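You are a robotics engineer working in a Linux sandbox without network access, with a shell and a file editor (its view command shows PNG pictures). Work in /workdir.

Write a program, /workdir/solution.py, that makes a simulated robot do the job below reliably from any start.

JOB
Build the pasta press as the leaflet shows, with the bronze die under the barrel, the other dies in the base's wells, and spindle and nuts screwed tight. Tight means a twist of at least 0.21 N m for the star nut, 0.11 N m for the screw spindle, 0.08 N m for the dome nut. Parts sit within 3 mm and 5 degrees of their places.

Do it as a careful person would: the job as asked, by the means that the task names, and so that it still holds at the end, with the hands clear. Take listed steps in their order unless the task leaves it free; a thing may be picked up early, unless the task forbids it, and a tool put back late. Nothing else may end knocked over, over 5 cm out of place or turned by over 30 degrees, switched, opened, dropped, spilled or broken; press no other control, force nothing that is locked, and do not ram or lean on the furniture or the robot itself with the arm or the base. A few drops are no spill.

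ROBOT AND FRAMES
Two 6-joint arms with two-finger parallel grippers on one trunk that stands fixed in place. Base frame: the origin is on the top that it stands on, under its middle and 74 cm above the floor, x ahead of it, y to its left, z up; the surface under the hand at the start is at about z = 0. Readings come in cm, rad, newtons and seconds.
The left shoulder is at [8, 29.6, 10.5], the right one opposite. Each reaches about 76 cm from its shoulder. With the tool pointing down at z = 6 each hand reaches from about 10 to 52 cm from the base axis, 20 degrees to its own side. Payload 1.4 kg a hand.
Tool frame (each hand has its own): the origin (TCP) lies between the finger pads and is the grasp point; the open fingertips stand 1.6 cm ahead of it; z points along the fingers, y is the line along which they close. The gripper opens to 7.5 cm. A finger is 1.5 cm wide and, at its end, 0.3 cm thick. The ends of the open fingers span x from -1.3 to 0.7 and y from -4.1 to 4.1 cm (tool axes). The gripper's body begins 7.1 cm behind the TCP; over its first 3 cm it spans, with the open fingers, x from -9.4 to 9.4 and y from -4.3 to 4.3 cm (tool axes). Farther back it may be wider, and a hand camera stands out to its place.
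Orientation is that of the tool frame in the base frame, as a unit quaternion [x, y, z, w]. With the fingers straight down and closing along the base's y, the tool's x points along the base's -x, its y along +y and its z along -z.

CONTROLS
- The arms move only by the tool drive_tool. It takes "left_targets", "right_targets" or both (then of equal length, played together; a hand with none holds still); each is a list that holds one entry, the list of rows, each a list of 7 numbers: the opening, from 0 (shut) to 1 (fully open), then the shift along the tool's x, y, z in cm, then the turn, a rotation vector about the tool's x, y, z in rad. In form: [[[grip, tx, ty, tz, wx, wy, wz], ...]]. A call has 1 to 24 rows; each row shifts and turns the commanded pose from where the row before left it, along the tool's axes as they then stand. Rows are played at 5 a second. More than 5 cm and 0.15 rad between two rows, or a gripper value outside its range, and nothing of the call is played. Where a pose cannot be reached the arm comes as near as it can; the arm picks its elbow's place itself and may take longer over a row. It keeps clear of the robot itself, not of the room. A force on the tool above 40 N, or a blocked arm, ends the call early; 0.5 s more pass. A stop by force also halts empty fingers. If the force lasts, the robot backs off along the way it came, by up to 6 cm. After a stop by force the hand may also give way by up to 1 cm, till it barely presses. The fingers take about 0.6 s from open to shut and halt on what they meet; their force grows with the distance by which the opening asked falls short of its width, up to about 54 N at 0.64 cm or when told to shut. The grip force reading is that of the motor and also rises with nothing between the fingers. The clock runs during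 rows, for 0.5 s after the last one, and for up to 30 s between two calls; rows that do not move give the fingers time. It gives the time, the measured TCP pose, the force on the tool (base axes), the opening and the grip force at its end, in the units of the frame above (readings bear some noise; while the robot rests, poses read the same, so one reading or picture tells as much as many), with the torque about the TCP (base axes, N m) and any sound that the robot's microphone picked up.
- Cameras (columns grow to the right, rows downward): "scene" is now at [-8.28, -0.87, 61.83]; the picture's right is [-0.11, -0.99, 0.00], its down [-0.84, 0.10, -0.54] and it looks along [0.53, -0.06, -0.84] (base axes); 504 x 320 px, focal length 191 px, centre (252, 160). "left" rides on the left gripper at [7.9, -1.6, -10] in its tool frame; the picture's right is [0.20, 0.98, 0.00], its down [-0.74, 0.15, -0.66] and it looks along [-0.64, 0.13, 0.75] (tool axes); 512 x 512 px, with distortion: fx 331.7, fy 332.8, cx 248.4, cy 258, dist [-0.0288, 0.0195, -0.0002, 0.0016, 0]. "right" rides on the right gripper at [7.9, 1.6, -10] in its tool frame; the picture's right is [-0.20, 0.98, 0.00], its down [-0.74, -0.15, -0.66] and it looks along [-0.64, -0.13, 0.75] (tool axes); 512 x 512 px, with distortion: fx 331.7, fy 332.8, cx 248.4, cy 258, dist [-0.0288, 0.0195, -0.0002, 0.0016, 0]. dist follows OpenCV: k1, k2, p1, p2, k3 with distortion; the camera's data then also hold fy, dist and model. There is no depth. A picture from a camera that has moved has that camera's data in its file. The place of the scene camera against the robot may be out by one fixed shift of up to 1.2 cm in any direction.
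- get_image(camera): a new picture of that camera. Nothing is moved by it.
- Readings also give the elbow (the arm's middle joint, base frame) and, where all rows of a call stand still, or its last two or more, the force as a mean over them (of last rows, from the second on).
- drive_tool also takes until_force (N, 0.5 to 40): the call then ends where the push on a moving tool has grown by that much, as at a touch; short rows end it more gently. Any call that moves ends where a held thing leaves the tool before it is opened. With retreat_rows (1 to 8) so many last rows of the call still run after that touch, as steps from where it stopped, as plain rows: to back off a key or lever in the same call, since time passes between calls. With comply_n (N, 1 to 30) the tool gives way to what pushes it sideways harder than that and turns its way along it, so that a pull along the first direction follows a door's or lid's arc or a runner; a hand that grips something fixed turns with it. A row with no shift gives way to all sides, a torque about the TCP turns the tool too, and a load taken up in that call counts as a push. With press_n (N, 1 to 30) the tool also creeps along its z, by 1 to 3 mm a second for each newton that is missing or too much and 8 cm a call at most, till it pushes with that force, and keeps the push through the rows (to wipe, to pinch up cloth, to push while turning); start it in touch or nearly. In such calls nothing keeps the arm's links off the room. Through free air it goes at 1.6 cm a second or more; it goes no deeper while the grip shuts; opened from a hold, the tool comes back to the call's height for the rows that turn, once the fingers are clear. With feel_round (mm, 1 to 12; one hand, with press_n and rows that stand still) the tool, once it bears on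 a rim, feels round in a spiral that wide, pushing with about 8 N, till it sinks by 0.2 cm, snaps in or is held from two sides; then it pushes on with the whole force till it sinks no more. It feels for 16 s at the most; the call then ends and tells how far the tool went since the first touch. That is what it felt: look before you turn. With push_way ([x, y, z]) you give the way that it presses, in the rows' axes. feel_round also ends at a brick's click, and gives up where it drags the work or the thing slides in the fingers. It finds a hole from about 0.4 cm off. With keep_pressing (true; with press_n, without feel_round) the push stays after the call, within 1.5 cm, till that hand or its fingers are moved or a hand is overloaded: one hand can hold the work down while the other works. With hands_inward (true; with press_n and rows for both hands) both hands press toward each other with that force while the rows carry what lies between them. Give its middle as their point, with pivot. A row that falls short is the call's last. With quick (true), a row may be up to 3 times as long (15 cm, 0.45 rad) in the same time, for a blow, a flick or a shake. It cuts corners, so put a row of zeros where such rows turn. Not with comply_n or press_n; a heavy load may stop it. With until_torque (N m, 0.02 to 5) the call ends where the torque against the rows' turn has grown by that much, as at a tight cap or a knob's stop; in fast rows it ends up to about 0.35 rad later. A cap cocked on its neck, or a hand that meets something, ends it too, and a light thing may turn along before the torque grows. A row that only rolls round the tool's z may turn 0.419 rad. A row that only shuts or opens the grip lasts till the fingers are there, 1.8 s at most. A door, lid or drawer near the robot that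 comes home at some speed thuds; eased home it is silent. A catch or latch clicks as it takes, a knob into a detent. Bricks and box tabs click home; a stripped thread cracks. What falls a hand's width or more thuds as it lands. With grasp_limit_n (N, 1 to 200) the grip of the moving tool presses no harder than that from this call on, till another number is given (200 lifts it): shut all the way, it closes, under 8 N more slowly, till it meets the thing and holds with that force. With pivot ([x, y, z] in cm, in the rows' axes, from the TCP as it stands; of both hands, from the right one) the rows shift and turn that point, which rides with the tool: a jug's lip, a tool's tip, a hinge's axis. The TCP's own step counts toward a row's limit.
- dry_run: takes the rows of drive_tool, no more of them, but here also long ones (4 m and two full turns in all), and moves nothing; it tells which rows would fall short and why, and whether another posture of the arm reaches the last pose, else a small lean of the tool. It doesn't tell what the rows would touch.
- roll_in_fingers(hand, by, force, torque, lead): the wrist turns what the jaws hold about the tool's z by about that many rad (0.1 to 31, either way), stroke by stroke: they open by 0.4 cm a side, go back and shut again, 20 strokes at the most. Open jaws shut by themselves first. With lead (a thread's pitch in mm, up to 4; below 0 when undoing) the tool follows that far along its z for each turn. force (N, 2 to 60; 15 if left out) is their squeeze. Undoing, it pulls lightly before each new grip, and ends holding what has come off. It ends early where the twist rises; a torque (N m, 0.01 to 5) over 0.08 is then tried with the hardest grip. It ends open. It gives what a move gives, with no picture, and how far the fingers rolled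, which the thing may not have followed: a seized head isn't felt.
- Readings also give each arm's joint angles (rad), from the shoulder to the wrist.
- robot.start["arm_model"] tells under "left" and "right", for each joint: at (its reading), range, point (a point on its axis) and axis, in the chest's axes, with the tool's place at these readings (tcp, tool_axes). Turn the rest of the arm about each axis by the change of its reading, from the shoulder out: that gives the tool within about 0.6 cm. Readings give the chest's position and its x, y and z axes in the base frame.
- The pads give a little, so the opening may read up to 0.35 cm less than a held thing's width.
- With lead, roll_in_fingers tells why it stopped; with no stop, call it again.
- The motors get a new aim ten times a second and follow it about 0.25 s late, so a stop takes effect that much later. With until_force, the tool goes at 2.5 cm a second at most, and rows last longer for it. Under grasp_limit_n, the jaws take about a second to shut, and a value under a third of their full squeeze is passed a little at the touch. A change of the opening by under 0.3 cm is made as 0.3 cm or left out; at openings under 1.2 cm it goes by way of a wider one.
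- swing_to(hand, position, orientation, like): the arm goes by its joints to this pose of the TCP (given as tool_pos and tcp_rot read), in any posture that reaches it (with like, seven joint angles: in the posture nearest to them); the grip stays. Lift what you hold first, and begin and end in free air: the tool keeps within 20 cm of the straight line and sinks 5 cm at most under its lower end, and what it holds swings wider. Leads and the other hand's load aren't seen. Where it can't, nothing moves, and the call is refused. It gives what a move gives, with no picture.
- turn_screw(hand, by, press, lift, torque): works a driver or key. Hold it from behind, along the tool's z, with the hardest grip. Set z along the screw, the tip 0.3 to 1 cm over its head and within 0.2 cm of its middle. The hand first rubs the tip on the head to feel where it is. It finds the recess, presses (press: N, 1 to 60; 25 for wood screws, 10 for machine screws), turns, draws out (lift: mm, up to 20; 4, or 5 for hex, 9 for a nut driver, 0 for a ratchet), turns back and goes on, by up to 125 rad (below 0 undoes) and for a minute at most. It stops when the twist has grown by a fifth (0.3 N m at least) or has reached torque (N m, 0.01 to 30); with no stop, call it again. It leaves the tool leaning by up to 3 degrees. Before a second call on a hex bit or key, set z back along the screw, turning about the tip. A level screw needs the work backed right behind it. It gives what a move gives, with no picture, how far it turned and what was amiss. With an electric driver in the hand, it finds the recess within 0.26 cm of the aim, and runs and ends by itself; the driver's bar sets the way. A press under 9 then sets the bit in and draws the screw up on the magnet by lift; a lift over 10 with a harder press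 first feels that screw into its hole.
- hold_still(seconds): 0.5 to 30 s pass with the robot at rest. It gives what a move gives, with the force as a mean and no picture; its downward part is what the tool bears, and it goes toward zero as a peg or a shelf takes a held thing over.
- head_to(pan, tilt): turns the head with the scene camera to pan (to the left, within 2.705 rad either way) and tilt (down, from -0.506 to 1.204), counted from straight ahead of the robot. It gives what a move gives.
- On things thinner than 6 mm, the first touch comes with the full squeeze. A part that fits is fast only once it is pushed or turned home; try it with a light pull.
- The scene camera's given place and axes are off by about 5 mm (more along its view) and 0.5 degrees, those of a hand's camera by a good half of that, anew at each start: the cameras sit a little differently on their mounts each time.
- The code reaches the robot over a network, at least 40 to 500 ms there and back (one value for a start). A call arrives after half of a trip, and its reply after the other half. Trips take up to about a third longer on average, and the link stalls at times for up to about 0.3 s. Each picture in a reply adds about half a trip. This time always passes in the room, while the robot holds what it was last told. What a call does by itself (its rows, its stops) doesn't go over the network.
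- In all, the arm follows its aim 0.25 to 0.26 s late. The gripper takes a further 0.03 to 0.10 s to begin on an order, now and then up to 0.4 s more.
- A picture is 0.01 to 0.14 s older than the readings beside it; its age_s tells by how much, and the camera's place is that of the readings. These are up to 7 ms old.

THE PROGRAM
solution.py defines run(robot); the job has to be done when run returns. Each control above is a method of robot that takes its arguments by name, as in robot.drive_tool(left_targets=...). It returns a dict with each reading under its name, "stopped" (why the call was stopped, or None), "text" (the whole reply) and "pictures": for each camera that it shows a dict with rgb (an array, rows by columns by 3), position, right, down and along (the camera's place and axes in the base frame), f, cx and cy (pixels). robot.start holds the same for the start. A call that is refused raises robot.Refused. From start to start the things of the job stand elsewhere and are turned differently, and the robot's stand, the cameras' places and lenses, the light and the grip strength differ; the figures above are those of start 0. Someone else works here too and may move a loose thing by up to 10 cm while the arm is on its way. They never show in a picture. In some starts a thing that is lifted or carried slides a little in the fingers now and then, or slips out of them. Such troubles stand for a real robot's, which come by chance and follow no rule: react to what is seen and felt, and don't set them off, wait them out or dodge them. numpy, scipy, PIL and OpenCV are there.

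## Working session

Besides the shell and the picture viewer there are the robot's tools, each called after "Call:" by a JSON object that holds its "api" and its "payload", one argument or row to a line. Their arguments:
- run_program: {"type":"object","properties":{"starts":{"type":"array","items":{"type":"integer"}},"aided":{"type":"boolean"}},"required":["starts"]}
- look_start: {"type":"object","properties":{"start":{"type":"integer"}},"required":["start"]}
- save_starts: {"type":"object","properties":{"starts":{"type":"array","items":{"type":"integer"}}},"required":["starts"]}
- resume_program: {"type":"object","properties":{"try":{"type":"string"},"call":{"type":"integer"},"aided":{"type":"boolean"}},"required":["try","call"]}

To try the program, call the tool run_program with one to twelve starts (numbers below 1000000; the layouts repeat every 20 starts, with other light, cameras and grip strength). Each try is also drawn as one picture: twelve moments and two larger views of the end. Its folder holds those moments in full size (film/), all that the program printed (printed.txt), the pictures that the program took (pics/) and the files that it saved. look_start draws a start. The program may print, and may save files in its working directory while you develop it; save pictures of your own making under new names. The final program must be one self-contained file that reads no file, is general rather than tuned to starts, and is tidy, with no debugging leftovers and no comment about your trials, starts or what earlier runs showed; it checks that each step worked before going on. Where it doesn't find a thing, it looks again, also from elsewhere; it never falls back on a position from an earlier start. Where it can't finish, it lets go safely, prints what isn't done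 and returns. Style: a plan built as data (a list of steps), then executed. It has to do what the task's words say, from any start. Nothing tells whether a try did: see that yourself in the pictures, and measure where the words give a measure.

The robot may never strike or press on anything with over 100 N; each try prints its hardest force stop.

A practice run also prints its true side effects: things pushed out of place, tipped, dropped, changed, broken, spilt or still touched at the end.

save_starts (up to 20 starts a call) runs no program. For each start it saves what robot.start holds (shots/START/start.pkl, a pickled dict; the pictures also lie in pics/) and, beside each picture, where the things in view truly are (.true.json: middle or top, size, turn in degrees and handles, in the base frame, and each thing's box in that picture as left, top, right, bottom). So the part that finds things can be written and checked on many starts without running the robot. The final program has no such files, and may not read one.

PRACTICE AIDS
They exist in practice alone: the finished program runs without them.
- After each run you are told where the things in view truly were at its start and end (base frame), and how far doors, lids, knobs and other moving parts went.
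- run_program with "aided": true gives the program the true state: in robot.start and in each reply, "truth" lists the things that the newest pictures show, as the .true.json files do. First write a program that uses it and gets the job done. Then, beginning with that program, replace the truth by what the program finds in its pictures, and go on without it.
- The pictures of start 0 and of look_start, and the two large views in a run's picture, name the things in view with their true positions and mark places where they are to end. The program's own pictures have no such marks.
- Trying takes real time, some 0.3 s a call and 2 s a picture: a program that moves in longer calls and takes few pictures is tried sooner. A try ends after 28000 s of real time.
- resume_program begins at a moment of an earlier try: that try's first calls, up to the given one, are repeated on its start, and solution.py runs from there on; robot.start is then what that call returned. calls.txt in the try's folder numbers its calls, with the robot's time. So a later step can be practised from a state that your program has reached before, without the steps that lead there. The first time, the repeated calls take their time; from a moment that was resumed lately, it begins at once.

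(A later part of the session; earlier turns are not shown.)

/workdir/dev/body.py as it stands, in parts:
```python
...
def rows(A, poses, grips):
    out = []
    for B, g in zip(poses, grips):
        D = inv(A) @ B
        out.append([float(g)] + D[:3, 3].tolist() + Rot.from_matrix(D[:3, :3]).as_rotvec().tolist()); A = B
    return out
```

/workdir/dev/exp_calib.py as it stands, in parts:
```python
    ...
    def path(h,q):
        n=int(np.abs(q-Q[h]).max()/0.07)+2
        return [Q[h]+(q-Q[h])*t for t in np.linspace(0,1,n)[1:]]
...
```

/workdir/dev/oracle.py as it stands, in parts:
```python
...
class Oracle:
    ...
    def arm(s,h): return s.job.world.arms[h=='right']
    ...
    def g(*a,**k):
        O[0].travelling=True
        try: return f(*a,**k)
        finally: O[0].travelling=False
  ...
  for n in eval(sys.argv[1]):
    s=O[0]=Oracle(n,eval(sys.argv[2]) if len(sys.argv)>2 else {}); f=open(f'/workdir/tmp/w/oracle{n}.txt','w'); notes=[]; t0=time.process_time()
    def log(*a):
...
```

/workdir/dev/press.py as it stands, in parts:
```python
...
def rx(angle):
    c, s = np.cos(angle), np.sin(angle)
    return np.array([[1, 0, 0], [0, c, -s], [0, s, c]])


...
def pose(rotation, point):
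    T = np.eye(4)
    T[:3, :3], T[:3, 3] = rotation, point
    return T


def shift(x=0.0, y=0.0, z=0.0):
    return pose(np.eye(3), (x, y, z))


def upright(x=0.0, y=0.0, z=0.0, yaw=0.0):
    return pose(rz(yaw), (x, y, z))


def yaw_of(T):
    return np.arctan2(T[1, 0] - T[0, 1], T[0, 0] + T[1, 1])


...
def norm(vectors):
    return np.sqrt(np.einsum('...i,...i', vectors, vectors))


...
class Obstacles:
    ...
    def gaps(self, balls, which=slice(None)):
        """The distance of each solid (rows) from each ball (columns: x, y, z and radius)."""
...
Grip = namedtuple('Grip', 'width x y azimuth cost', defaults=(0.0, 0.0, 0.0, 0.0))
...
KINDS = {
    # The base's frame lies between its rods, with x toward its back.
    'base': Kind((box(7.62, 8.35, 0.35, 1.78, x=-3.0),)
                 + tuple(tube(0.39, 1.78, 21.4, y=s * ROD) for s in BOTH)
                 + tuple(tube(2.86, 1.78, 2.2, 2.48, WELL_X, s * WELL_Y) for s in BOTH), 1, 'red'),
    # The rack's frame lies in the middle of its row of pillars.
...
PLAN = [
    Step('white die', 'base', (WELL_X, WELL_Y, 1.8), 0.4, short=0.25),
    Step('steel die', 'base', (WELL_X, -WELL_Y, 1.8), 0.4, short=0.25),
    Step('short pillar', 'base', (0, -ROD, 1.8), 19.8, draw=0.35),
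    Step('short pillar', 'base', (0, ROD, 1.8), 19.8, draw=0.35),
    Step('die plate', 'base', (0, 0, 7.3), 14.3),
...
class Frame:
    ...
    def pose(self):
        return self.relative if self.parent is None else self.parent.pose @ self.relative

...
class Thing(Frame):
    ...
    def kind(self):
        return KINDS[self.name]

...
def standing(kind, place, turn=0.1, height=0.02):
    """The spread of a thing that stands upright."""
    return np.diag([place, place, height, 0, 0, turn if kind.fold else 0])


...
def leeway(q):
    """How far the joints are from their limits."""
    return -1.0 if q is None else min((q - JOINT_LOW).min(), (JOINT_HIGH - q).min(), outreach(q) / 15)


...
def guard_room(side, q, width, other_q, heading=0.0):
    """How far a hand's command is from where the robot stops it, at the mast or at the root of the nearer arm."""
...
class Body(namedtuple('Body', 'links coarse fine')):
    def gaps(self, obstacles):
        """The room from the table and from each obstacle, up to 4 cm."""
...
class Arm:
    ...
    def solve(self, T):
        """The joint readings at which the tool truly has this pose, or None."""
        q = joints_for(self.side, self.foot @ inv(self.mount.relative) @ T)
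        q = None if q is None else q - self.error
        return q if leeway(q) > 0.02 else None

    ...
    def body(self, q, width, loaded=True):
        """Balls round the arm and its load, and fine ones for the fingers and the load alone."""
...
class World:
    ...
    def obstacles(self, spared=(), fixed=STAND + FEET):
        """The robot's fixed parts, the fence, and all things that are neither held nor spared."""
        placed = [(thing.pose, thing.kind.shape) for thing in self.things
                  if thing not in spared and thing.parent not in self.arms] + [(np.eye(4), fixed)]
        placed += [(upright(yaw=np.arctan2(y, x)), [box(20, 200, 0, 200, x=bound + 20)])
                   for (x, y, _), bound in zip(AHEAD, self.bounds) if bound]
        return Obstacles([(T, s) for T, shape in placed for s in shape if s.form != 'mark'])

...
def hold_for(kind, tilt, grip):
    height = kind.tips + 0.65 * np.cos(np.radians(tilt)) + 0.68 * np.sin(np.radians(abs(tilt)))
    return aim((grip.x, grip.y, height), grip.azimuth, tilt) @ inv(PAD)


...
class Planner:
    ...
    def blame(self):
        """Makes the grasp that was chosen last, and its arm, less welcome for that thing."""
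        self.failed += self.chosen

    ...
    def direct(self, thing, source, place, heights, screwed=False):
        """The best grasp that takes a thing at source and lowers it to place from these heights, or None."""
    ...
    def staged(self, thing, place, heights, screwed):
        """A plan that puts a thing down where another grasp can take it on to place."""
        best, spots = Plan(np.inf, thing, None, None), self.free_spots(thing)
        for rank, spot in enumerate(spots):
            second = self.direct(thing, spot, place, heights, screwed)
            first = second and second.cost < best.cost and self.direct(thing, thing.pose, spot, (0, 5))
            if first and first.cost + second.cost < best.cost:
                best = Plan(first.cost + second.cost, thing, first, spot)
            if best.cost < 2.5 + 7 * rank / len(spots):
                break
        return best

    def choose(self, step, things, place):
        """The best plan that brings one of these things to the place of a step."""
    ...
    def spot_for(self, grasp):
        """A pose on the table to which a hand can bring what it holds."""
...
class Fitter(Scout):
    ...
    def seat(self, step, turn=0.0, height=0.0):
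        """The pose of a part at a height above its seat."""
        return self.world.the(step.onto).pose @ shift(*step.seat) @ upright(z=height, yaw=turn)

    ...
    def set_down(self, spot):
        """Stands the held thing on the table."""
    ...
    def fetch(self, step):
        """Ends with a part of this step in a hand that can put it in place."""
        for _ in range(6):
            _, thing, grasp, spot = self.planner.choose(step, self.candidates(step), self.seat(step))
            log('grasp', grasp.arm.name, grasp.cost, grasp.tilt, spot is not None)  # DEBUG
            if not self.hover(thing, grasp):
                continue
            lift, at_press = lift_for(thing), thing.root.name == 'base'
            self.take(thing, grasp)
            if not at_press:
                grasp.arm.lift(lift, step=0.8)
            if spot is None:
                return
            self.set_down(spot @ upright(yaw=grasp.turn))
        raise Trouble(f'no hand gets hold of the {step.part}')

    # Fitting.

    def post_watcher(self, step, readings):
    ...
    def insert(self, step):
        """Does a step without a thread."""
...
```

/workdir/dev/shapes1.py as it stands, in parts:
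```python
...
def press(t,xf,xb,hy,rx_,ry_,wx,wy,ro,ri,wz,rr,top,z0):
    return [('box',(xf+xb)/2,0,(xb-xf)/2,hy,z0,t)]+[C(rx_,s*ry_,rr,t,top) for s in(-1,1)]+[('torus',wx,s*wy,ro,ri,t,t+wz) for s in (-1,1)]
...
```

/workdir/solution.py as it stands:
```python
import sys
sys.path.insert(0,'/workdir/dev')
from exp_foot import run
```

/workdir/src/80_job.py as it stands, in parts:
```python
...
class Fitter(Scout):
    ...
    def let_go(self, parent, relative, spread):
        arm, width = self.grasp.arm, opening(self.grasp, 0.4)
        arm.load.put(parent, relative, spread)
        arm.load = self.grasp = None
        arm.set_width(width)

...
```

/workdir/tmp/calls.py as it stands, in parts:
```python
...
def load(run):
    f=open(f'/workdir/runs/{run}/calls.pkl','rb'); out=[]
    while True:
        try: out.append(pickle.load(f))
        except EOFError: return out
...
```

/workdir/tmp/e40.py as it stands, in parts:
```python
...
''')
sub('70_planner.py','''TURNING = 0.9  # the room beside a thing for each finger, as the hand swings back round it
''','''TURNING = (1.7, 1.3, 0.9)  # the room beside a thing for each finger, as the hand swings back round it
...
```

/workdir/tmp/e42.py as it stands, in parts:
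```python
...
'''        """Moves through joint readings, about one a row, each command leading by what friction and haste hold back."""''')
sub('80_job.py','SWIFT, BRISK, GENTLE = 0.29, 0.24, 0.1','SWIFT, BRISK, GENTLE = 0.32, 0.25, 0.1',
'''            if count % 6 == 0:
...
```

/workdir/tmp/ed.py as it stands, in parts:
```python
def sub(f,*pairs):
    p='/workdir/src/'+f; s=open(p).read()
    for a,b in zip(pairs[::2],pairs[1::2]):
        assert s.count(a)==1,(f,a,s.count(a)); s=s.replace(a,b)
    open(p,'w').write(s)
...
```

```bash
cd /workdir && python3 - <<'E'
import sys
sys.path.insert(0,'/workdir/tmp')
from ed import *
sub('80_job.py','''            self.set_down(spot @ upright(yaw=grasp.turn))
''','''            try:
                self.set_down(spot @ upright(yaw=grasp.turn))
            except Blocked:
                self.set_down(self.planner.spot_for(grasp))
''')
sub('70_planner.py','self.direct(thing, thing.pose, spot, (0, 5))','self.direct(thing, thing.pose, spot, (0, 3))')
E
python3 build.py && (OMP_NUM_THREADS=1 timeout 200 python3 dev/oracle.py "[3]" > tmp/o_a.txt 2>&1 & OMP_NUM_THREADS=1 timeout 100 python3 - <<'E'
import sys,pickle,time
sys.path.insert(0,'/workdir/dev')
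import press
from press import *
press.log=lambda *a:None
np.set_printoptions(precision=2,suppress=True,linewidth=170)
for f in ('041_start503/st/27','041_start528/st/29','041_start548/st/31'):
    job,tag=pickle.load(open(f'/workdir/runs/{f}.pkl','rb')); w=job.world; P=job.planner
    nut=min([t for t in w.things if t.name=='star nut'],key=lambda t:norm(t.middle-[6,30,0])); step=PLAN[14]
    for k in range(2):
        t0=time.time(); plan=P.choose(step,[nut],job.seat(step)); g=plan.grasp; P.blame()
        print(f,round(g.cost,2),g.tilt,plan.spot[:2,3],g.arm.solve(plan.spot@upright(yaw=g.turn)@g.hold),'%.1fs'%(time.time()-t0),flush=True)
E
wait); cut -c1-250 tmp/o_a.txt
```

```text
041_start503/st/27 8.19 -40 [6.32 9.57] [ 2.23  0.04  2.54  0.85  2.22 -1.12] 13.7s
041_start503/st/27 15.54 -40 [  6.46 -10.43] [1.15 0.49 1.92 0.67 0.87 1.76] 13.4s
041_start528/st/29 5.43 -20 [26.3   1.07] [ 1.23  0.51  1.69  1.06  1.85 -1.17] 8.5s
041_start528/st/29 8.96 -40 [11.32 10.85] [ 2.09  0.03  2.53  0.84  2.17 -1.12] 13.3s
041_start548/st/31 4.33 -20 [26.4   0.61] [ 1.23  0.51  1.69  1.06  1.85 -1.18] 6.8s
041_start548/st/31 5.95 -40 [11.44 10.43] [ 2.08  0.03  2.55  0.83  2.18 -1.13] 10.5s
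3 sim 1685 (gripped 181) calls 843 pics 215 cpu 87 ['5:  4.9', '7: staged 0.9', 'l108', '14: staged 7.3', 'l108', 'l114', 'l108'] {} [np.float64(0.37), np.float64(0.32), np.float64(0.37), np.float64(0.52)]
```

```bash
cd /workdir && python3 build.py final && python3 tmp/lint.py; wc -l solution.py; grep -n "DEBUG\|log(" solution.py | head; python3 -c "import solution; print(len(solution.PLAN))"; cp solution.py tmp/solution_v37.py; rm -rf src_v37; cp -r src src_v37; diff tmp/solution_v36.py solution.py; ps aux | grep -c "oracle\|monte"
```

```text
unused defs ['run']
unused attrs []
undefined []
long lines [1680, 1986]
blank runs []
2347 solution.py
18
308c308,309
<                      6, 'black', (Grip(2.9, azimuth=30),), 0.55, (35, 40, 30, 45, 20, 10, 0), (Grip(3.25, cost=1.5),)),
---
>                      6, 'black', (Grip(2.9, azimuth=30),), 0.55, (35, 40, 30, 45, 20, 10, 0),
>                      tuple(Grip(3.25, azimuth=a, cost=1.5) for a in (0, 10, 20, 40, 50))),
330,331c331,332
< # The robot keeps the hands off the mast, and out of these boxes round an arm's foot, shoulder and upper arm.
< GUARDS = (box(3.5, 10.1, 0, 6.5), box(3.1, 5.35, 6, 11, x=-0.3), box(3.3, 3.3, -3.3, 29))
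---
> # The robot keeps the hands off the mast, and out of these solids round an arm's foot, shoulder (two) and upper arm.
> GUARDS = (box(3.5, 10.1, 0, 6.5), box(3.1, 5.35, 6, 11, x=-0.3), tube(5.9, 9.4, 10.8, x=2), box(3.3, 3.3, -3.3, 29))
911c912
<         guards += zip((foot, shoulder, shoulder @ pose(ry(root[1]), (2, 0, 10.5))), GUARDS, [whole] * 3)
---
>         guards += zip((foot, shoulder, shoulder, shoulder @ pose(ry(root[1]), (2, 0, 10.5))), GUARDS, [whole] * 4)
937,938c938,940
<         """The room between the hand and its own upper arm."""
<         return between(self.links[:7], np.vstack([self.links[len(LINK_BALLS):], self.coarse])) + 1
---
>         """The room between the hand and its own upper arm, whose balls are so generous that they may overlap."""
>         gap = between(self.links[:7], np.vstack([self.links[len(LINK_BALLS):], self.coarse])) + 1
>         return max(gap, (gap + 1) / 3)
1211a1214
> FIELD = 0.74                       # half the width of its picture, for each cm ahead
1574,1575c1577,1578
<     def viewpoints(self, arm, point, ranges):
<         """Joint readings and camera places that put a point in the free part of a hand's picture."""
---
>     def viewpoints(self, arm, point, ranges, play):
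>         """Joint readings and camera places that put a point in the free part of a hand's picture, within some play."""
1580c1583
<             eye = point - range_ * R @ lens[:3, :3] @ RAY
---
>             eye = point + self.random.uniform(-play, play, 3) * [1, 1, 0] - range_ * R @ lens[:3, :3] @ RAY
1585c1588
<     def vantage(self, arm, points, ranges, merit, spared=(), busy=(), blocked=None):
---
>     def vantage(self, arm, points, ranges, merit, spared=(), busy=(), blocked=None, play=0.0):
1591c1594
<                    for q, eye in self.viewpoints(arm, points.mean(0), ranges)]
---
>                    for q, eye in self.viewpoints(arm, points.mean(0), ranges, play)]
1600c1603,1605
<                 hidden = self.cover(eye, spared, [])(points) | arm.hides(points, eye, q)
---
>                 ahead = apply(inv(arm.chain(q)[0] @ arm.camera.relative), points)
>                 hidden = np.abs(ahead[:, :2]).max(1) > FIELD * ahead[:, 2]
>                 hidden |= self.cover(eye, spared, [])(points) | arm.hides(points, eye, q)
1622c1627
< TABLE_TILTS = (30, 40, 47, 20, 10, 0, -10)  # for a thing that only moves about the table
---
> TABLE_TILTS = (30, 40, 47, 20, 10, 0, -10, -20, -30, -40)  # for a thing that only moves about the table
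1626c1631
<     height = kind.tips + 0.65 * np.cos(np.radians(tilt)) + 0.68 * np.sin(np.radians(tilt))
---
>     height = kind.tips + 0.65 * np.cos(np.radians(tilt)) + 0.68 * np.sin(np.radians(abs(tilt)))
1669c1674
<             if gaps.min() < 0.03 or body.elbow_room < 0.5:
---
>             if min(gaps.min(), body.elbow_room) < 0.03:
1674c1679,1680
<             crowding = max(crowding, 1.2 * np.exp(-gaps[1:] / 0.45).sum() + 3 * np.exp((self.shyness - guard) / 0.45))
---
>             folded = AWKWARD + 1 - 3 * body.elbow_room if body.elbow_room < 0.5 else 0.0
>             crowding = max(crowding, 1.2 * np.exp(-gaps[1:] / 0.45).sum() + 3 * np.exp((self.shyness - guard) / 0.45) + folded)
1752c1758
<             first = second and second.cost < best.cost and self.direct(thing, thing.pose, spot, (0, 5))
---
>             first = second and second.cost < best.cost and self.direct(thing, thing.pose, spot, (0, 3))
1848,1850c1854,1856
<     def peer(self, point, arms):
<         """Goes over the table round a point with the first of these hands that can. Tells which cells it has seen."""
<         world, points = self.world, point + np.vstack([7 * ring(8), ORIGIN])
---
>     def peer(self, point, arms=None):
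>         """Goes over the table round a point with the nearest hand that can. Tells which cells it has seen."""
>         world, points = self.world, point + np.vstack([7 * ring(8), 2 * ring(5)])
1852,1858c1858,1867
<         for arm in arms:
<             with suppress(Blocked):
<                 self.go(arm, world.vantage(arm, points, (24, 42), lambda eye: (eye - point)[2] / norm(eye - point) ** 1.5,
<                                            spared, [arm.partner.q]))
<                 view = world.look(arm)
<                 world.review(view)
<                 return world.seen_cells(view)
---
> 
>         def merit(eye):
>             return (eye - point)[2] / norm(eye - point) ** 1.5
>         for arm in sorted(arms or world.arms, key=lambda arm: norm(arm.foot[:3, 3] - point)):
>             for ranges, play in (((24, 42), 0.0), ((19, 28), 5.0)):
>                 with suppress(Blocked):
>                     self.go(arm, world.vantage(arm, points, ranges, merit, spared, [arm.partner.q], play=play))
>                     view = world.look(arm)
>                     world.review(view)
>                     return world.seen_cells(view)
1876,1877c1885
<             seen = self.peer(point, sorted(world.arms, key=lambda arm: norm(arm.foot[:3, 3] - point)))
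<             hope *= np.where(seen, 0.1, 1.0) * np.where(norm(CELLS - point) < 7, 0.4, 1.0)
---
>             hope *= np.where(self.peer(point), 0.1, 1.0) * np.where(norm(CELLS - point) < 7, 0.4, 1.0)
1978c1986
<         self.let_go(None, upright(*thing.pose[:2, 3], 0, yaw_of(thing.pose)), standing(thing.kind, 0.2, 0.05))
---
>         self.let_go(None, upright(*thing.pose[:2, 3], 0, yaw_of(thing.pose)), standing(thing.kind, 0.2, 0.03 * thing.kind.fold))
1998c2006,2009
<             self.set_down(spot @ upright(yaw=grasp.turn))
---
>             try:
>                 self.set_down(spot @ upright(yaw=grasp.turn))
>             except Blocked:
>                 self.set_down(self.planner.spot_for(grasp))
2305a2317,2319
>         if not self.grasp and failures > 1:
>             for thing in self.candidates(step):
>                 self.peer(thing.middle)
1
```

```bash
cd /workdir && python3 - <<'E'
import sys
sys.path.insert(0,'/workdir/tmp')
from ed import *
sub('70_planner.py','''            crowding = max(crowding, 1.2 * np.exp(-gaps[1:] / 0.45).sum() + 3 * np.exp((self.shyness - guard) / 0.45) + folded)
''','''            guarded = 3 * np.exp((self.shyness - guard) / 0.45)
            crowding = max(crowding, 1.2 * np.exp(-gaps[1:] / 0.45).sum() + guarded + folded)
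''')
sub('80_job.py','''        self.let_go(None, upright(*thing.pose[:2, 3], 0, yaw_of(thing.pose)), standing(thing.kind, 0.2, 0.03 * thing.kind.fold))
''','''        self.let_go(None, upright(*thing.pose[:2, 3], 0, yaw_of(thing.pose)),
                    standing(thing.kind, 0.2, 0.03 * thing.kind.fold))
''')
E
python3 build.py final && python3 tmp/lint.py; python3 -c "import solution; print(len(solution.PLAN))"; cp solution.py tmp/solution_v37.py; rm -rf src_v37; cp -r src src_v37; python3 build.py; cmp solution.py tmp/solution_v37.py; (OMP_NUM_THREADS=1 nice -n 19 python3 dev/oracle.py "[0,2,6,9,11,12,13,17,19]" > tmp/oracle37b.txt 2>&1 &) ; sleep 20; cat tmp/oracle37b.txt
```

```text
unused defs ['run']
unused attrs []
undefined []
long lines []
blank runs []
18
```

Call:
{"api": "run_program", "payload": {
  "starts": [603,601,610,614]
}}

```text
start 603: the program ran to its end; ended at 2034 s after 952 calls; force stops 0; side effects: none; picture: runs/042_start603/film.png
truly, at the start (base frame, cm): press base middle [27.6, 7.8, 10.8], turned -89.0 degrees; short pillar middle [43.6, 37.3, 3.6], turned -79.0 degrees; long pillar middle [42.5, 42.7, 5.6], turned -79.0 degrees; brass washer middle [36.4, 41.4, 1.8], turned -79.0 degrees; short pillar middle [45.7, 26.5, 3.6], turned -79.0 degrees; long pillar middle [44.6, 31.9, 5.6], turned -79.0 degrees; brass washer middle [37.5, 36.0, 1.8], turned -79.0 degrees; die plate middle [24.4, -11.8, 0.7], turned -94.0 degrees; crosshead bar middle [28.8, 31.4, 1.1], turned -92.0 degrees; bronze die middle [43.5, 4.7, 0.7], turned -78.0 degrees; white die middle [37.0, -6.7, 0.7], turned -98.0 degrees; steel die middle [34.5, 51.4, 0.7], turned -59.0 degrees; brass barrel middle [36.0, -21.7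, 3.1], turned -96.0 degrees; nylon piston middle [15.3, -26.6, 2.5], turned -76.0 degrees; hand wheel middle [34.0, -35.3, 1.2], turned -80.0 degrees; star nut middle [25.3, 49.1, 1.0], turned -118.0 degrees
truly, at the end (base frame, cm): press base middle [27.6, 7.8, 10.8], turned -89.0 degrees; short pillar middle [30.5, 14.0, 4.6], turned -101.0 degrees; long pillar middle [30.6, 1.7, 13.4], turned -120.0 degrees; brass washer middle [30.6, 1.6, 20.0], turned -149.0 degrees; short pillar middle [30.6, 1.7, 4.6], turned -169.0 degrees; long pillar middle [30.5, 14.0, 13.4], turned -69.0 degrees; die plate middle [30.6, 7.8, 8.0], turned -90.0 degrees; crosshead bar middle [30.5, 7.8, 19.2], turned -89.0 degrees; white die middle [23.1, 11.3, 2.5], turned -80.0 degrees; steel die middle [23.1, 4.2, 2.5], turned -140.0 degrees; brass barrel middle [30.5, 7.9, 11.8], turned -30.0 degrees; nylon piston middle [30.5, 7.9, 12.1], turned 33.0 degrees; hand wheel middle [30.5, 7.8, 24.5], turned -14.0 degrees; star nut middle [30.5, 14.1, 21.2], turned 100.0 degrees; star nut middle [30.6, 1.7, 21.2], turned 178.0 degrees; screw spindle middle [30.5, 7.8, 20.8], turned -77.0 degrees
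The press is built.

start 601: the program ran to its end; ended at 1989 s after 937 calls; force stops 0; side effects: none; picture: runs/042_start601/film.png
truly, at the start (base frame, cm): press base middle [31.0, 10.1, 10.8], turned -87.0 degrees; short pillar middle [42.7, 36.8, 3.6], turned -77.0 degrees; long pillar middle [41.5, 42.2, 5.6], turned -77.0 degrees; brass washer middle [35.5, 40.8, 1.8], turned -77.0 degrees; short pillar middle [45.2, 26.1, 3.6], turned -77.0 degrees; long pillar middle [43.9, 31.4, 5.6], turned -77.0 degrees; brass washer middle [36.7, 35.4, 1.8], turned -77.0 degrees; die plate middle [17.4, -11.3, 0.7], turned -121.0 degrees; crosshead bar middle [13.4, 16.6, 1.1], turned -91.0 degrees; bronze die middle [34.0, -4.5, 0.7], turned -110.0 degrees; white die middle [34.0, -12.7, 0.7], turned -85.0 degrees; brass barrel middle [36.3, -20.2, 3.1], turned -91.0 degrees; nylon piston middle [27.4, -25.3, 2.5], turned -108.0 degrees; hand wheel middle [33.0, -35.9, 1.2], turned -86.0 degrees; star nut middle [18.8, 32.4, 1.0], turned -78.0 degrees; screw spindle middle [38.2, 27.4, 6.8], turned -77.0 degrees
truly, at the end (base frame, cm): press base middle [31.0, 10.1, 10.8], turned -87.0 degrees; short pillar middle [34.2, 3.9, 4.6], turned -117.0 degrees; long pillar middle [34.2, 4.0, 13.4], turned -110.0 degrees; brass washer middle [34.2, 4.0, 20.0], turned -148.0 degrees; short pillar middle [33.7, 16.4, 4.6], turned 179.0 degrees; long pillar middle [33.7, 16.4, 13.4], turned -67.0 degrees; die plate middle [34.0, 10.2, 8.0], turned -87.0 degrees; crosshead bar middle [34.0, 10.1, 19.2], turned -87.0 degrees; white die middle [26.4, 13.4, 2.5], turned -76.0 degrees; steel die middle [26.8, 6.3, 2.5], turned -147.0 degrees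; brass barrel middle [34.0, 10.2, 11.8], turned -25.0 degrees; nylon piston middle [33.9, 10.2, 12.1], turned -50.0 degrees; hand wheel middle [34.0, 10.1, 24.5], turned -19.0 degrees; star nut middle [33.7, 16.4, 21.2], turned 103.0 degrees; star nut middle [34.3, 4.0, 21.2], turned 91.0 degrees; screw spindle middle [34.0, 10.1, 20.8], turned -58.0 degrees
The press is built.

start 610: the program ran to its end; ended at 1809 s after 925 calls; force stops 0; side effects: none; picture: runs/042_start610/film.png
truly, at the start (base frame, cm): press base middle [34.7, 10.6, 10.8], turned -93.0 degrees; short pillar middle [44.7, 36.9, 3.6], turned -80.0 degrees; long pillar middle [43.7, 42.3, 5.6], turned -80.0 degrees; short pillar middle [46.6, 26.1, 3.6], turned -80.0 degrees; long pillar middle [45.7, 31.5, 5.6], turned -80.0 degrees; die plate middle [18.4, -9.0, 0.7], turned -109.0 degrees; crosshead bar middle [16.5, 19.6, 1.1], turned -90.0 degrees; bronze die middle [42.8, -6.1, 0.7], turned -101.0 degrees; white die middle [33.7, -11.8, 0.7], turned -100.0 degrees; steel die middle [39.5, 49.9, 0.7], turned -90.0 degrees; brass barrel middle [34.8, -20.1, 3.1], turned -87.0 degrees; nylon piston middle [16.3, -23.0, 2.5], turned -111.0 degrees; hand wheel middle [35.8, -35.6, 1.2], turned -113.0 degrees; star nut middle [17.4, 42.4, 1.0], turned -125.0 degrees; star nut middle [27.1, 44.5, 1.0], turned -87.0 degrees; screw spindle middle [39.7, 27.7, 6.8], turned -80.0 degrees
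truly, at the end (base frame, cm): press base middle [34.7, 10.6, 10.8], turned -93.0 degrees; short pillar middle [37.3, 4.2, 4.6], turned -112.0 degrees; long pillar middle [37.3, 4.2, 13.4], turned -115.0 degrees; brass washer middle [37.3, 4.3, 20.0], turned -132.0 degrees; short pillar middle [37.9, 16.6, 4.6], turned -178.0 degrees; long pillar middle [37.9, 16.6, 13.4], turned -62.0 degrees; die plate middle [37.7, 10.4, 8.0], turned -93.0 degrees; crosshead bar middle [37.7, 10.4, 19.2], turned -93.0 degrees; white die middle [30.4, 14.4, 2.5], turned -86.0 degrees; steel die middle [30.0, 7.2, 2.5], turned -159.0 degrees; brass barrel middle [37.6, 10.4, 11.8], turned -25.0 degrees; nylon piston middle [37.6, 10.4, 12.1], turned -61.0 degrees; hand wheel middle [37.7, 10.4, 24.5], turned -59.0 degrees; star nut middle [37.9, 16.6, 21.2], turned 107.0 degrees; star nut middle [37.4, 4.2, 21.2], turned -85.0 degrees; screw spindle middle [37.7, 10.4, 20.8], turned -58.0 degrees
The press is built.

start 614: the program ran to its end; ended at 1279 s after 583 calls; force stops 0; side effects: none; picture: runs/042_start614/film.png
truly, at the start (base frame, cm): press base middle [29.8, 10.0, 10.8], turned -89.0 degrees; short pillar middle [42.7, 36.5, 3.6], turned -59.0 degrees; long pillar middle [39.9, 41.2, 5.6], turned -59.0 degrees; brass washer middle [34.6, 38.0, 1.8], turned -59.0 degrees; short pillar middle [48.4, 27.1, 3.6], turned -59.0 degrees; long pillar middle [45.5, 31.8, 5.6], turned -59.0 degrees; brass washer middle [37.4, 33.3, 1.8], turned -59.0 degrees; die plate middle [17.7, -9.9, 0.7], turned -69.0 degrees; crosshead bar middle [16.6, 24.3, 1.1], turned -95.0 degrees; bronze die middle [34.4, -5.1, 0.7], turned -71.0 degrees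; white die middle [37.8, -12.6, 0.7], turned -77.0 degrees; brass barrel middle [35.4, -20.2, 3.1], turned -86.0 degrees; nylon piston middle [23.5, -25.2, 2.5], turned -79.0 degrees; hand wheel middle [37.5, -32.7, 1.2], turned -99.0 degrees; screw spindle middle [41.3, 26.1, 6.8], turned -59.0 degrees; dome nut middle [25.2, -34.4, 1.0], turned -89.0 degrees
truly, at the end (base frame, cm): press base middle [29.8, 10.0, 10.8], turned -89.0 degrees; short pillar middle [32.9, 3.8, 4.6], turned -97.0 degrees; long pillar middle [32.9, 3.9, 13.4], turned -87.0 degrees; short pillar middle [32.7, 16.3, 4.6], turned -177.0 degrees; long pillar middle [32.7, 16.3, 13.5], turned -67.0 degrees; brass washer middle [32.6, 16.2, 20.0], turned -109.0 degrees; die plate middle [32.8, 10.0, 8.0], turned -89.0 degrees; crosshead bar middle [32.8, 10.0, 19.2], turned -89.0 degrees; white die middle [25.3, 13.5, 2.5], turned -70.0 degrees; steel die middle [25.4, 6.3, 2.5], turned 169.0 degrees; brass barrel middle [32.8, 10.0, 11.8], turned -31.0 degrees; nylon piston middle [32.7, 9.9, 12.1], turned -20.0 degrees; hand wheel middle [37.5, -32.7, 1.2], turned -99.0 degrees; star nut middle [12.1, 36.2, 1.0], turned -80.0 degrees; star nut middle [32.9, 3.9, 21.2], turned 142.0 degrees; screw spindle middle [41.3, 26.1, 6.8], turned -59.0 degrees
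fitting the star nut: no hand can bring the star nut to its place
fitting the star nut: no hand can bring the star nut to its place
fitting the star nut: no hand can bring the star nut to its place
fitting the star nut: no hand can bring the star nut to its place
fitting the star nut: no hand can bring the star nut to its place
fitting the star nut: no hand can bring the star nut to its place
Stopped, as fitting the star nut failed 6 times. Not done: star nut, spindle, wheel, dome nut
```

```bash
cd /workdir/tmp; cut -c1-150 oracle37b.txt; python3 - <<'E'
import json,glob
for n in range(20):
    seen={}
    for f in glob.glob(f'/workdir/shots/{n}/pics/*.true.json'):
        d=json.load(open(f)); d=d if isinstance(d,list) else d.get('things',d.get('truth',[]))
        for t in d:
            if t['name'] in('star nut','dome nut'): seen[t['name'][0],round(t['centre'][0]),round(t['centre'][1])]=1
    print(n,list(seen))
E
cat > why3.py <<'E'
import sys,pickle
sys.path.insert(0,'/workdir/dev')
import press
from press import *
np.set_printoptions(precision=2,suppress=True,linewidth=170)
job,tag=pickle.load(open('/workdir/runs/041_start548/st/31.pkl','rb'))
w=job.world; P=job.planner; kind=KINDS['star nut']; w.bounds[:]=0; obst=w.obstacles(w.things); arm=w.arms[0]
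x,y=map(float,sys.argv[1:3]); rows=[]
for lean in (0,-15,15):
  for tilt in (-45,-40,-35,-30,-20,-10):
    for az in range(-40,130,10):
      for off,up in ((0,0),(.7,.4)):
        tool=upright(x,y,up,np.radians(az))@shift(off)@pose(rx(np.radians(lean)),(0,0,1.3))@shift(z=-1.3)@hold_for(kind,tilt,Grip(2.9))
        q=arm.solve(tool)
        if q is None: continue
        b=arm.body(q,4.0,False); r=np.array([leeway(q),b.gaps(obst).min(),b.elbow_room,guard_room(arm.side,q,4.0,arm.partner.rest)])
        rows.append((min(r[1],r[3]+.1),lean,tilt,az,off,r,q))
rows.sort(key=lambda r:-r[0])
for lean in (0,-15,15):
  for off in (0,.7):
    for r in [r for r in rows if r[1]==lean and r[4]==off][:5]: print(f'{r[0]:.2f} lean {r[1]} tilt {r[2]} az {r[3]} off {r[4]}',r[5],'q',r[6])
E
time python3 why3.py 12.1 36.2
```

```text
0 sim 1597 (gripped 181) calls 797 pics 205 cpu 61 ['5:  4.8', 'r120', 'r114', 'r114', 'r108'] {} [np.float64(0.35), np.float64(0.38), np.float64(0.32
2 sim 1733 (gripped 180) calls 859 pics 214 cpu 106 ['0: no watcher', '4: staged 0.1', '5:  5.1', '10: staged 2.0', 'l108', '14: staged 1.3', 'l114', 
6 sim 1645 (gripped 180) calls 831 pics 215 cpu 70 ['s', '5:  5.0', 'r120', '14: staged 1.6', 'l114', 'l120', '17: staged 0.1', 'l108'] {} [np.float64
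9 sim 1791 (gripped 186) calls 893 pics 213 cpu 84 ['s', '0: no watcher', '4: no watcher', '5:  4.9', '10: staged 0.7', 'l108', '14: staged 0.9', 'l96
11 sim 1613 (gripped 183) calls 809 pics 206 cpu 62 ['5:  4.9', 'r108', 'r120', 'r108', 'r108'] {} [np.float64(0.36), np.float64(0.37), np.float64(0.3
12 sim 1649 (gripped 180) calls 825 pics 206 cpu 93 ['0: no watcher', '3: staged 0.5', '5:  5.0', 'l108', 'l114', 'l114', 'l108'] {} [np.float64(0.35)
13 sim 1684 (gripped 180) calls 849 pics 216 cpu 69 ['s', '3: staged 0.3', '5:  5.0', 'l108', '14: staged 2.3', 'l114', 'l114', 'l108'] {} [np.float64
17 sim 1712 (gripped 181) calls 854 pics 218 cpu 68 ['4: staged 0.1', '5:  4.9', 'r126', '14: staged 1.1', 'l108', 'l114', '17: staged 3.4', 'l108'] {
19 sim 1600 (gripped 182) calls 809 pics 209 cpu 56 ['3: staged 0.5', '5:  5.0', 'r120', 'l120', 'l114', 'l108'] {} [np.float64(0.35), np.float64(0.32
0 [('s', 22, 8), ('s', 16, 14)]
1 [('s', 19, 32)]
2 [('s', 11, 42)]
3 [('s', 25, 49), ('d', 16, -20)]
4 [('s', 23, 51)]
5 [('s', 21, 35)]
6 [('s', 11, 42)]
7 [('s', 16, 45), ('s', 27, 54)]
8 [('s', 7, 46)]
9 [('s', 14, 48), ('s', 7, 45)]
10 [('s', 17, 42), ('s', 27, 44)]
11 [('s', 21, -2)]
12 [('s', 22, 33)]
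13 []
14 [('d', 25, -34)]
15 [('s', 27, 38)]
16 [('s', 25, 33)]
17 [('s', 18, 29), ('s', 15, 45)]
18 [('s', 32, 42)]
19 [('s', 24, 39)]
-0.17 lean 0 tilt -40 az 40 off 0 [ 0.3   0.29  0.12 -0.27] q [-0.78  0.31  2.29  1.24  1.58 -0.04]
-0.27 lean 0 tilt -40 az 50 off 0 [ 0.3   0.12  0.23 -0.37] q [-0.89  0.31  2.29  1.24  1.54  0.01]
-0.32 lean 0 tilt -40 az 60 off 0 [ 0.3   0.02  0.36 -0.42] q [-1.    0.31  2.29  1.24  1.5   0.06]
-0.33 lean 0 tilt -40 az 30 off 0 [ 0.31  0.31  0.03 -0.43] q [-0.67  0.3   2.3   1.23  1.62 -0.09]
-0.36 lean 0 tilt -35 az -30 off 0 [ 0.42  0.42  0.34 -0.46] q [-0.    0.03  2.54  1.12  1.82 -0.43]
0.35 lean 0 tilt -40 az 40 off 0.7 [0.27 0.71 0.29 0.25] q [-0.78  0.32  2.25  1.26  1.58 -0.04]
0.18 lean 0 tilt -40 az 50 off 0.7 [0.27 0.57 0.39 0.08] q [-0.89  0.32  2.25  1.26  1.54  0.01]
0.14 lean 0 tilt -40 az 30 off 0.7 [0.28 0.71 0.19 0.04] q [-0.66  0.31  2.27  1.26  1.62 -0.09]
0.02 lean 0 tilt -40 az 60 off 0.7 [ 0.27  0.37  0.54 -0.08] q [-1.    0.32  2.25  1.26  1.5   0.06]
-0.01 lean 0 tilt -35 az 50 off 0.7 [ 0.31  0.58  0.21 -0.11] q [-0.89  0.23  2.29  1.23  1.54  0.01]
-0.14 lean -15 tilt -20 az 0 off 0 [ 0.38 -0.14  1.72  0.13] q [-0.6  -0.03  2.45  1.15  1.53 -0.63]
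-0.14 lean -15 tilt -30 az -20 off 0 [ 0.36 -0.14  1.78 -0.02] q [-0.3   0.09  2.45  1.18  1.65 -0.67]
-0.14 lean -15 tilt -30 az 0 off 0 [ 0.34 -0.14  1.63  0.44] q [-0.52  0.14  2.39  1.19  1.58 -0.56]
-0.14 lean -15 tilt -30 az -10 off 0 [ 0.35 -0.14  2.29  0.51] q [-0.41  0.11  2.41  1.19  1.62 -0.61]
-0.15 lean -15 tilt -35 az 10 off 0 [ 0.31 -0.15  1.02 -0.05] q [-0.59  0.24  2.34  1.22  1.57 -0.47]
0.26 lean -15 tilt -20 az 0 off 0.7 [0.36 0.26 1.81 0.42] q [-0.58 -0.02  2.42  1.17  1.52 -0.62]
0.26 lean -15 tilt -30 az -10 off 0.7 [0.33 0.26 2.26 0.69] q [-0.39  0.12  2.38  1.21  1.61 -0.6 ]
0.26 lean -15 tilt -30 az 0 off 0.7 [0.32 0.26 1.67 0.52] q [-0.5   0.15  2.36  1.22  1.57 -0.54]
0.25 lean -15 tilt -35 az -10 off 0.7 [0.31 0.25 2.15 1.05] q [-0.36  0.21  2.36  1.23  1.63 -0.56]
0.25 lean -15 tilt -35 az 10 off 0.7 [0.29 0.25 1.21 0.25] q [-0.58  0.25  2.3   1.25  1.56 -0.46]
-0.22 lean 15 tilt -35 az 40 off 0 [ 0.33 -0.15  0.43 -0.32] q [-0.64  0.24  2.33  1.21  1.71  0.22]
-0.24 lean 15 tilt -35 az 70 off 0 [ 0.31 -0.15  2.78 -0.34] q [-0.96  0.25  2.31  1.23  1.59  0.38]
-0.26 lean 15 tilt -30 az 70 off 0 [ 0.34 -0.14  2.64 -0.36] q [-0.94  0.17  2.35  1.2   1.61  0.4 ]
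-0.27 lean 15 tilt -35 az 50 off 0 [ 0.32 -0.15  1.13 -0.37] q [-0.75  0.25  2.32  1.22  1.67  0.27]
-0.28 lean 15 tilt -30 az 50 off 0 [ 0.35 -0.14  0.84 -0.38] q [-0.73  0.16  2.36  1.19  1.68  0.28]
0.25 lean 15 tilt -35 az 40 off 0.7 [0.3  0.25 0.59 0.17] q [-0.64  0.25  2.3   1.23  1.71  0.22]
0.18 lean 15 tilt -35 az 50 off 0.7 [0.29 0.25 1.41 0.08] q [-0.75  0.26  2.28  1.24  1.67  0.27]
0.16 lean 15 tilt -30 az 50 off 0.7 [0.33 0.26 1.08 0.06] q [-0.73  0.17  2.32  1.21  1.68  0.27]
0.06 lean 15 tilt -35 az 60 off 0.7 [ 0.29  0.25  2.21 -0.04] q [-0.86  0.26  2.28  1.25  1.63  0.32]
0.04 lean 15 tilt -30 az 60 off 0.7 [ 0.32  0.26  1.94 -0.06] q [-0.84  0.18  2.32  1.22  1.65  0.33]
real	0m1.406s
user	0m1.448s
sys	0m0.096s
```

```bash
cd /workdir; ls; wc -l src/*.py; cat tmp/why3.py; cat tmp/feas3.py; cat dev/exp_foot.py
```

```text
build.py
dev
pics
runs
shots
solution.py
src
src_v27
src_v29
src_v31
src_v32
src_v35
src_v36
src_v37
start0
tmp
   218 src/10_geometry.py
   117 src/20_parts.py
    50 src/25_plan.py
   291 src/30_vision.py
   108 src/40_belief.py
   415 src/50_arm.py
   419 src/60_world.py
   179 src/70_planner.py
   110 src/75_scout.py
   467 src/80_job.py
  2374 total
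import sys,pickle
sys.path.insert(0,'/workdir/dev')
import press
from press import *
np.set_printoptions(precision=2,suppress=True,linewidth=170)
job,tag=pickle.load(open('/workdir/runs/041_start548/st/31.pkl','rb'))
w=job.world; P=job.planner; kind=KINDS['star nut']; w.bounds[:]=0; obst=w.obstacles(w.things); arm=w.arms[0]
x,y=map(float,sys.argv[1:3]); rows=[]
for lean in (0,-15,15):
  for tilt in (-45,-40,-35,-30,-20,-10):
    for az in range(-40,130,10):
      for off,up in ((0,0),(.7,.4)):
        tool=upright(x,y,up,np.radians(az))@shift(off)@pose(rx(np.radians(lean)),(0,0,1.3))@shift(z=-1.3)@hold_for(kind,tilt,Grip(2.9))
        q=arm.solve(tool)
        if q is None: continue
        b=arm.body(q,4.0,False); r=np.array([leeway(q),b.gaps(obst).min(),b.elbow_room,guard_room(arm.side,q,4.0,arm.partner.rest)])
        rows.append((min(r[1],r[3]+.1),lean,tilt,az,off,r,q))
rows.sort(key=lambda r:-r[0])
for lean in (0,-15,15):
  for off in (0,.7):
    for r in [r for r in rows if r[1]==lean and r[4]==off][:5]: print(f'{r[0]:.2f} lean {r[1]} tilt {r[2]} az {r[3]} off {r[4]}',r[5],'q',r[6])
"""P(feasible) under sampled arm errors"""
import sys,pickle,glob,time
sys.path.insert(0,'/workdir/dev')
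import press
from press import *
np.set_printoptions(precision=2,suppress=True,linewidth=170)
jobs=[pickle.load(open(sorted(glob.glob(f'/workdir/runs/035_start{s}/st/*.pkl'),key=lambda f:int(f.split('/')[-1][:-4]))[8],'rb'))[0] for s in (402,406,411,412)]
for name,x,y in eval(sys.argv[1]):
    out=[]; t0=time.time()
        w=job.world; P=job.planner; P.shyness=0; P.failed=[]; w.bounds[:]=0; th=w.the(name); kind=th.kind
        for t in w.inventory: t.lost=True
        th.parent=None; src=upright(x,y,0,k*.27)
        g=P.direct(th,src,upright(25,np.sign(y)*45),(0,5))
        if not g: out.append('-'); continue
        qs=[g.arm.solve(shift(z=h)@src@g.hold) for h in (0,5)]; wd=g.width+1.6
        out.append(f'{g.cost:.1f} t{g.tilt} w{g.width} g{min(guard_room(g.arm.side,q,wd,g.arm.partner.rest) for q in qs):.2f} e{min(g.arm.body(q,wd).elbow_room for q in qs):.1f}')
    print(name,x,y,' | '.join(out),f'{time.time()-t0:.1f}s',flush=True)
"""survey, then fetch the nut that is nearest to an arm's foot"""
from rig import *
import dataclasses
def run(robot):
    R[0]=rob=Rob(robot); job=Job(rob); rob.job=job
    try:
        job.begin(); save(job,0)
        nuts=sorted([t for t in job.world.things if t.name in('star nut','dome nut')],key=lambda t:min(norm((t.pose-a.foot)[:2,3]) for a in job.world.arms))
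        nut=nuts[0]; log('NUT',nut.name,nut.pose[:3,3])
        step=PLAN[14] if nut.name=='star nut' else dataclasses.replace(PLAN[17],onto='base',seat=(0,0,25.85))
        name=nut.name; other=[t for t in nuts if t.name==name and t is not nut]
        job.candidates=lambda step:[t for t in job.world.things if t.name==name and t not in other]
        def remedy(f):
            if f>3: raise KeyboardInterrupt
            job.recover(step,f)
        job.persist('fetch',lambda: job.grasp or job.fetch(step),remedy); job.park(job.grasp.arm)
        print('held',job.grasp.arm.name,job.grasp.arm.width)
    except KeyboardInterrupt: print('gave up')
    except Exception: log(traceback.format_exc()[-1200:]); print('CRASH',traceback.format_exc()[-300:])
    print('real',round(time.time()-rob.t0),'cpu',round(time.process_time()))
```

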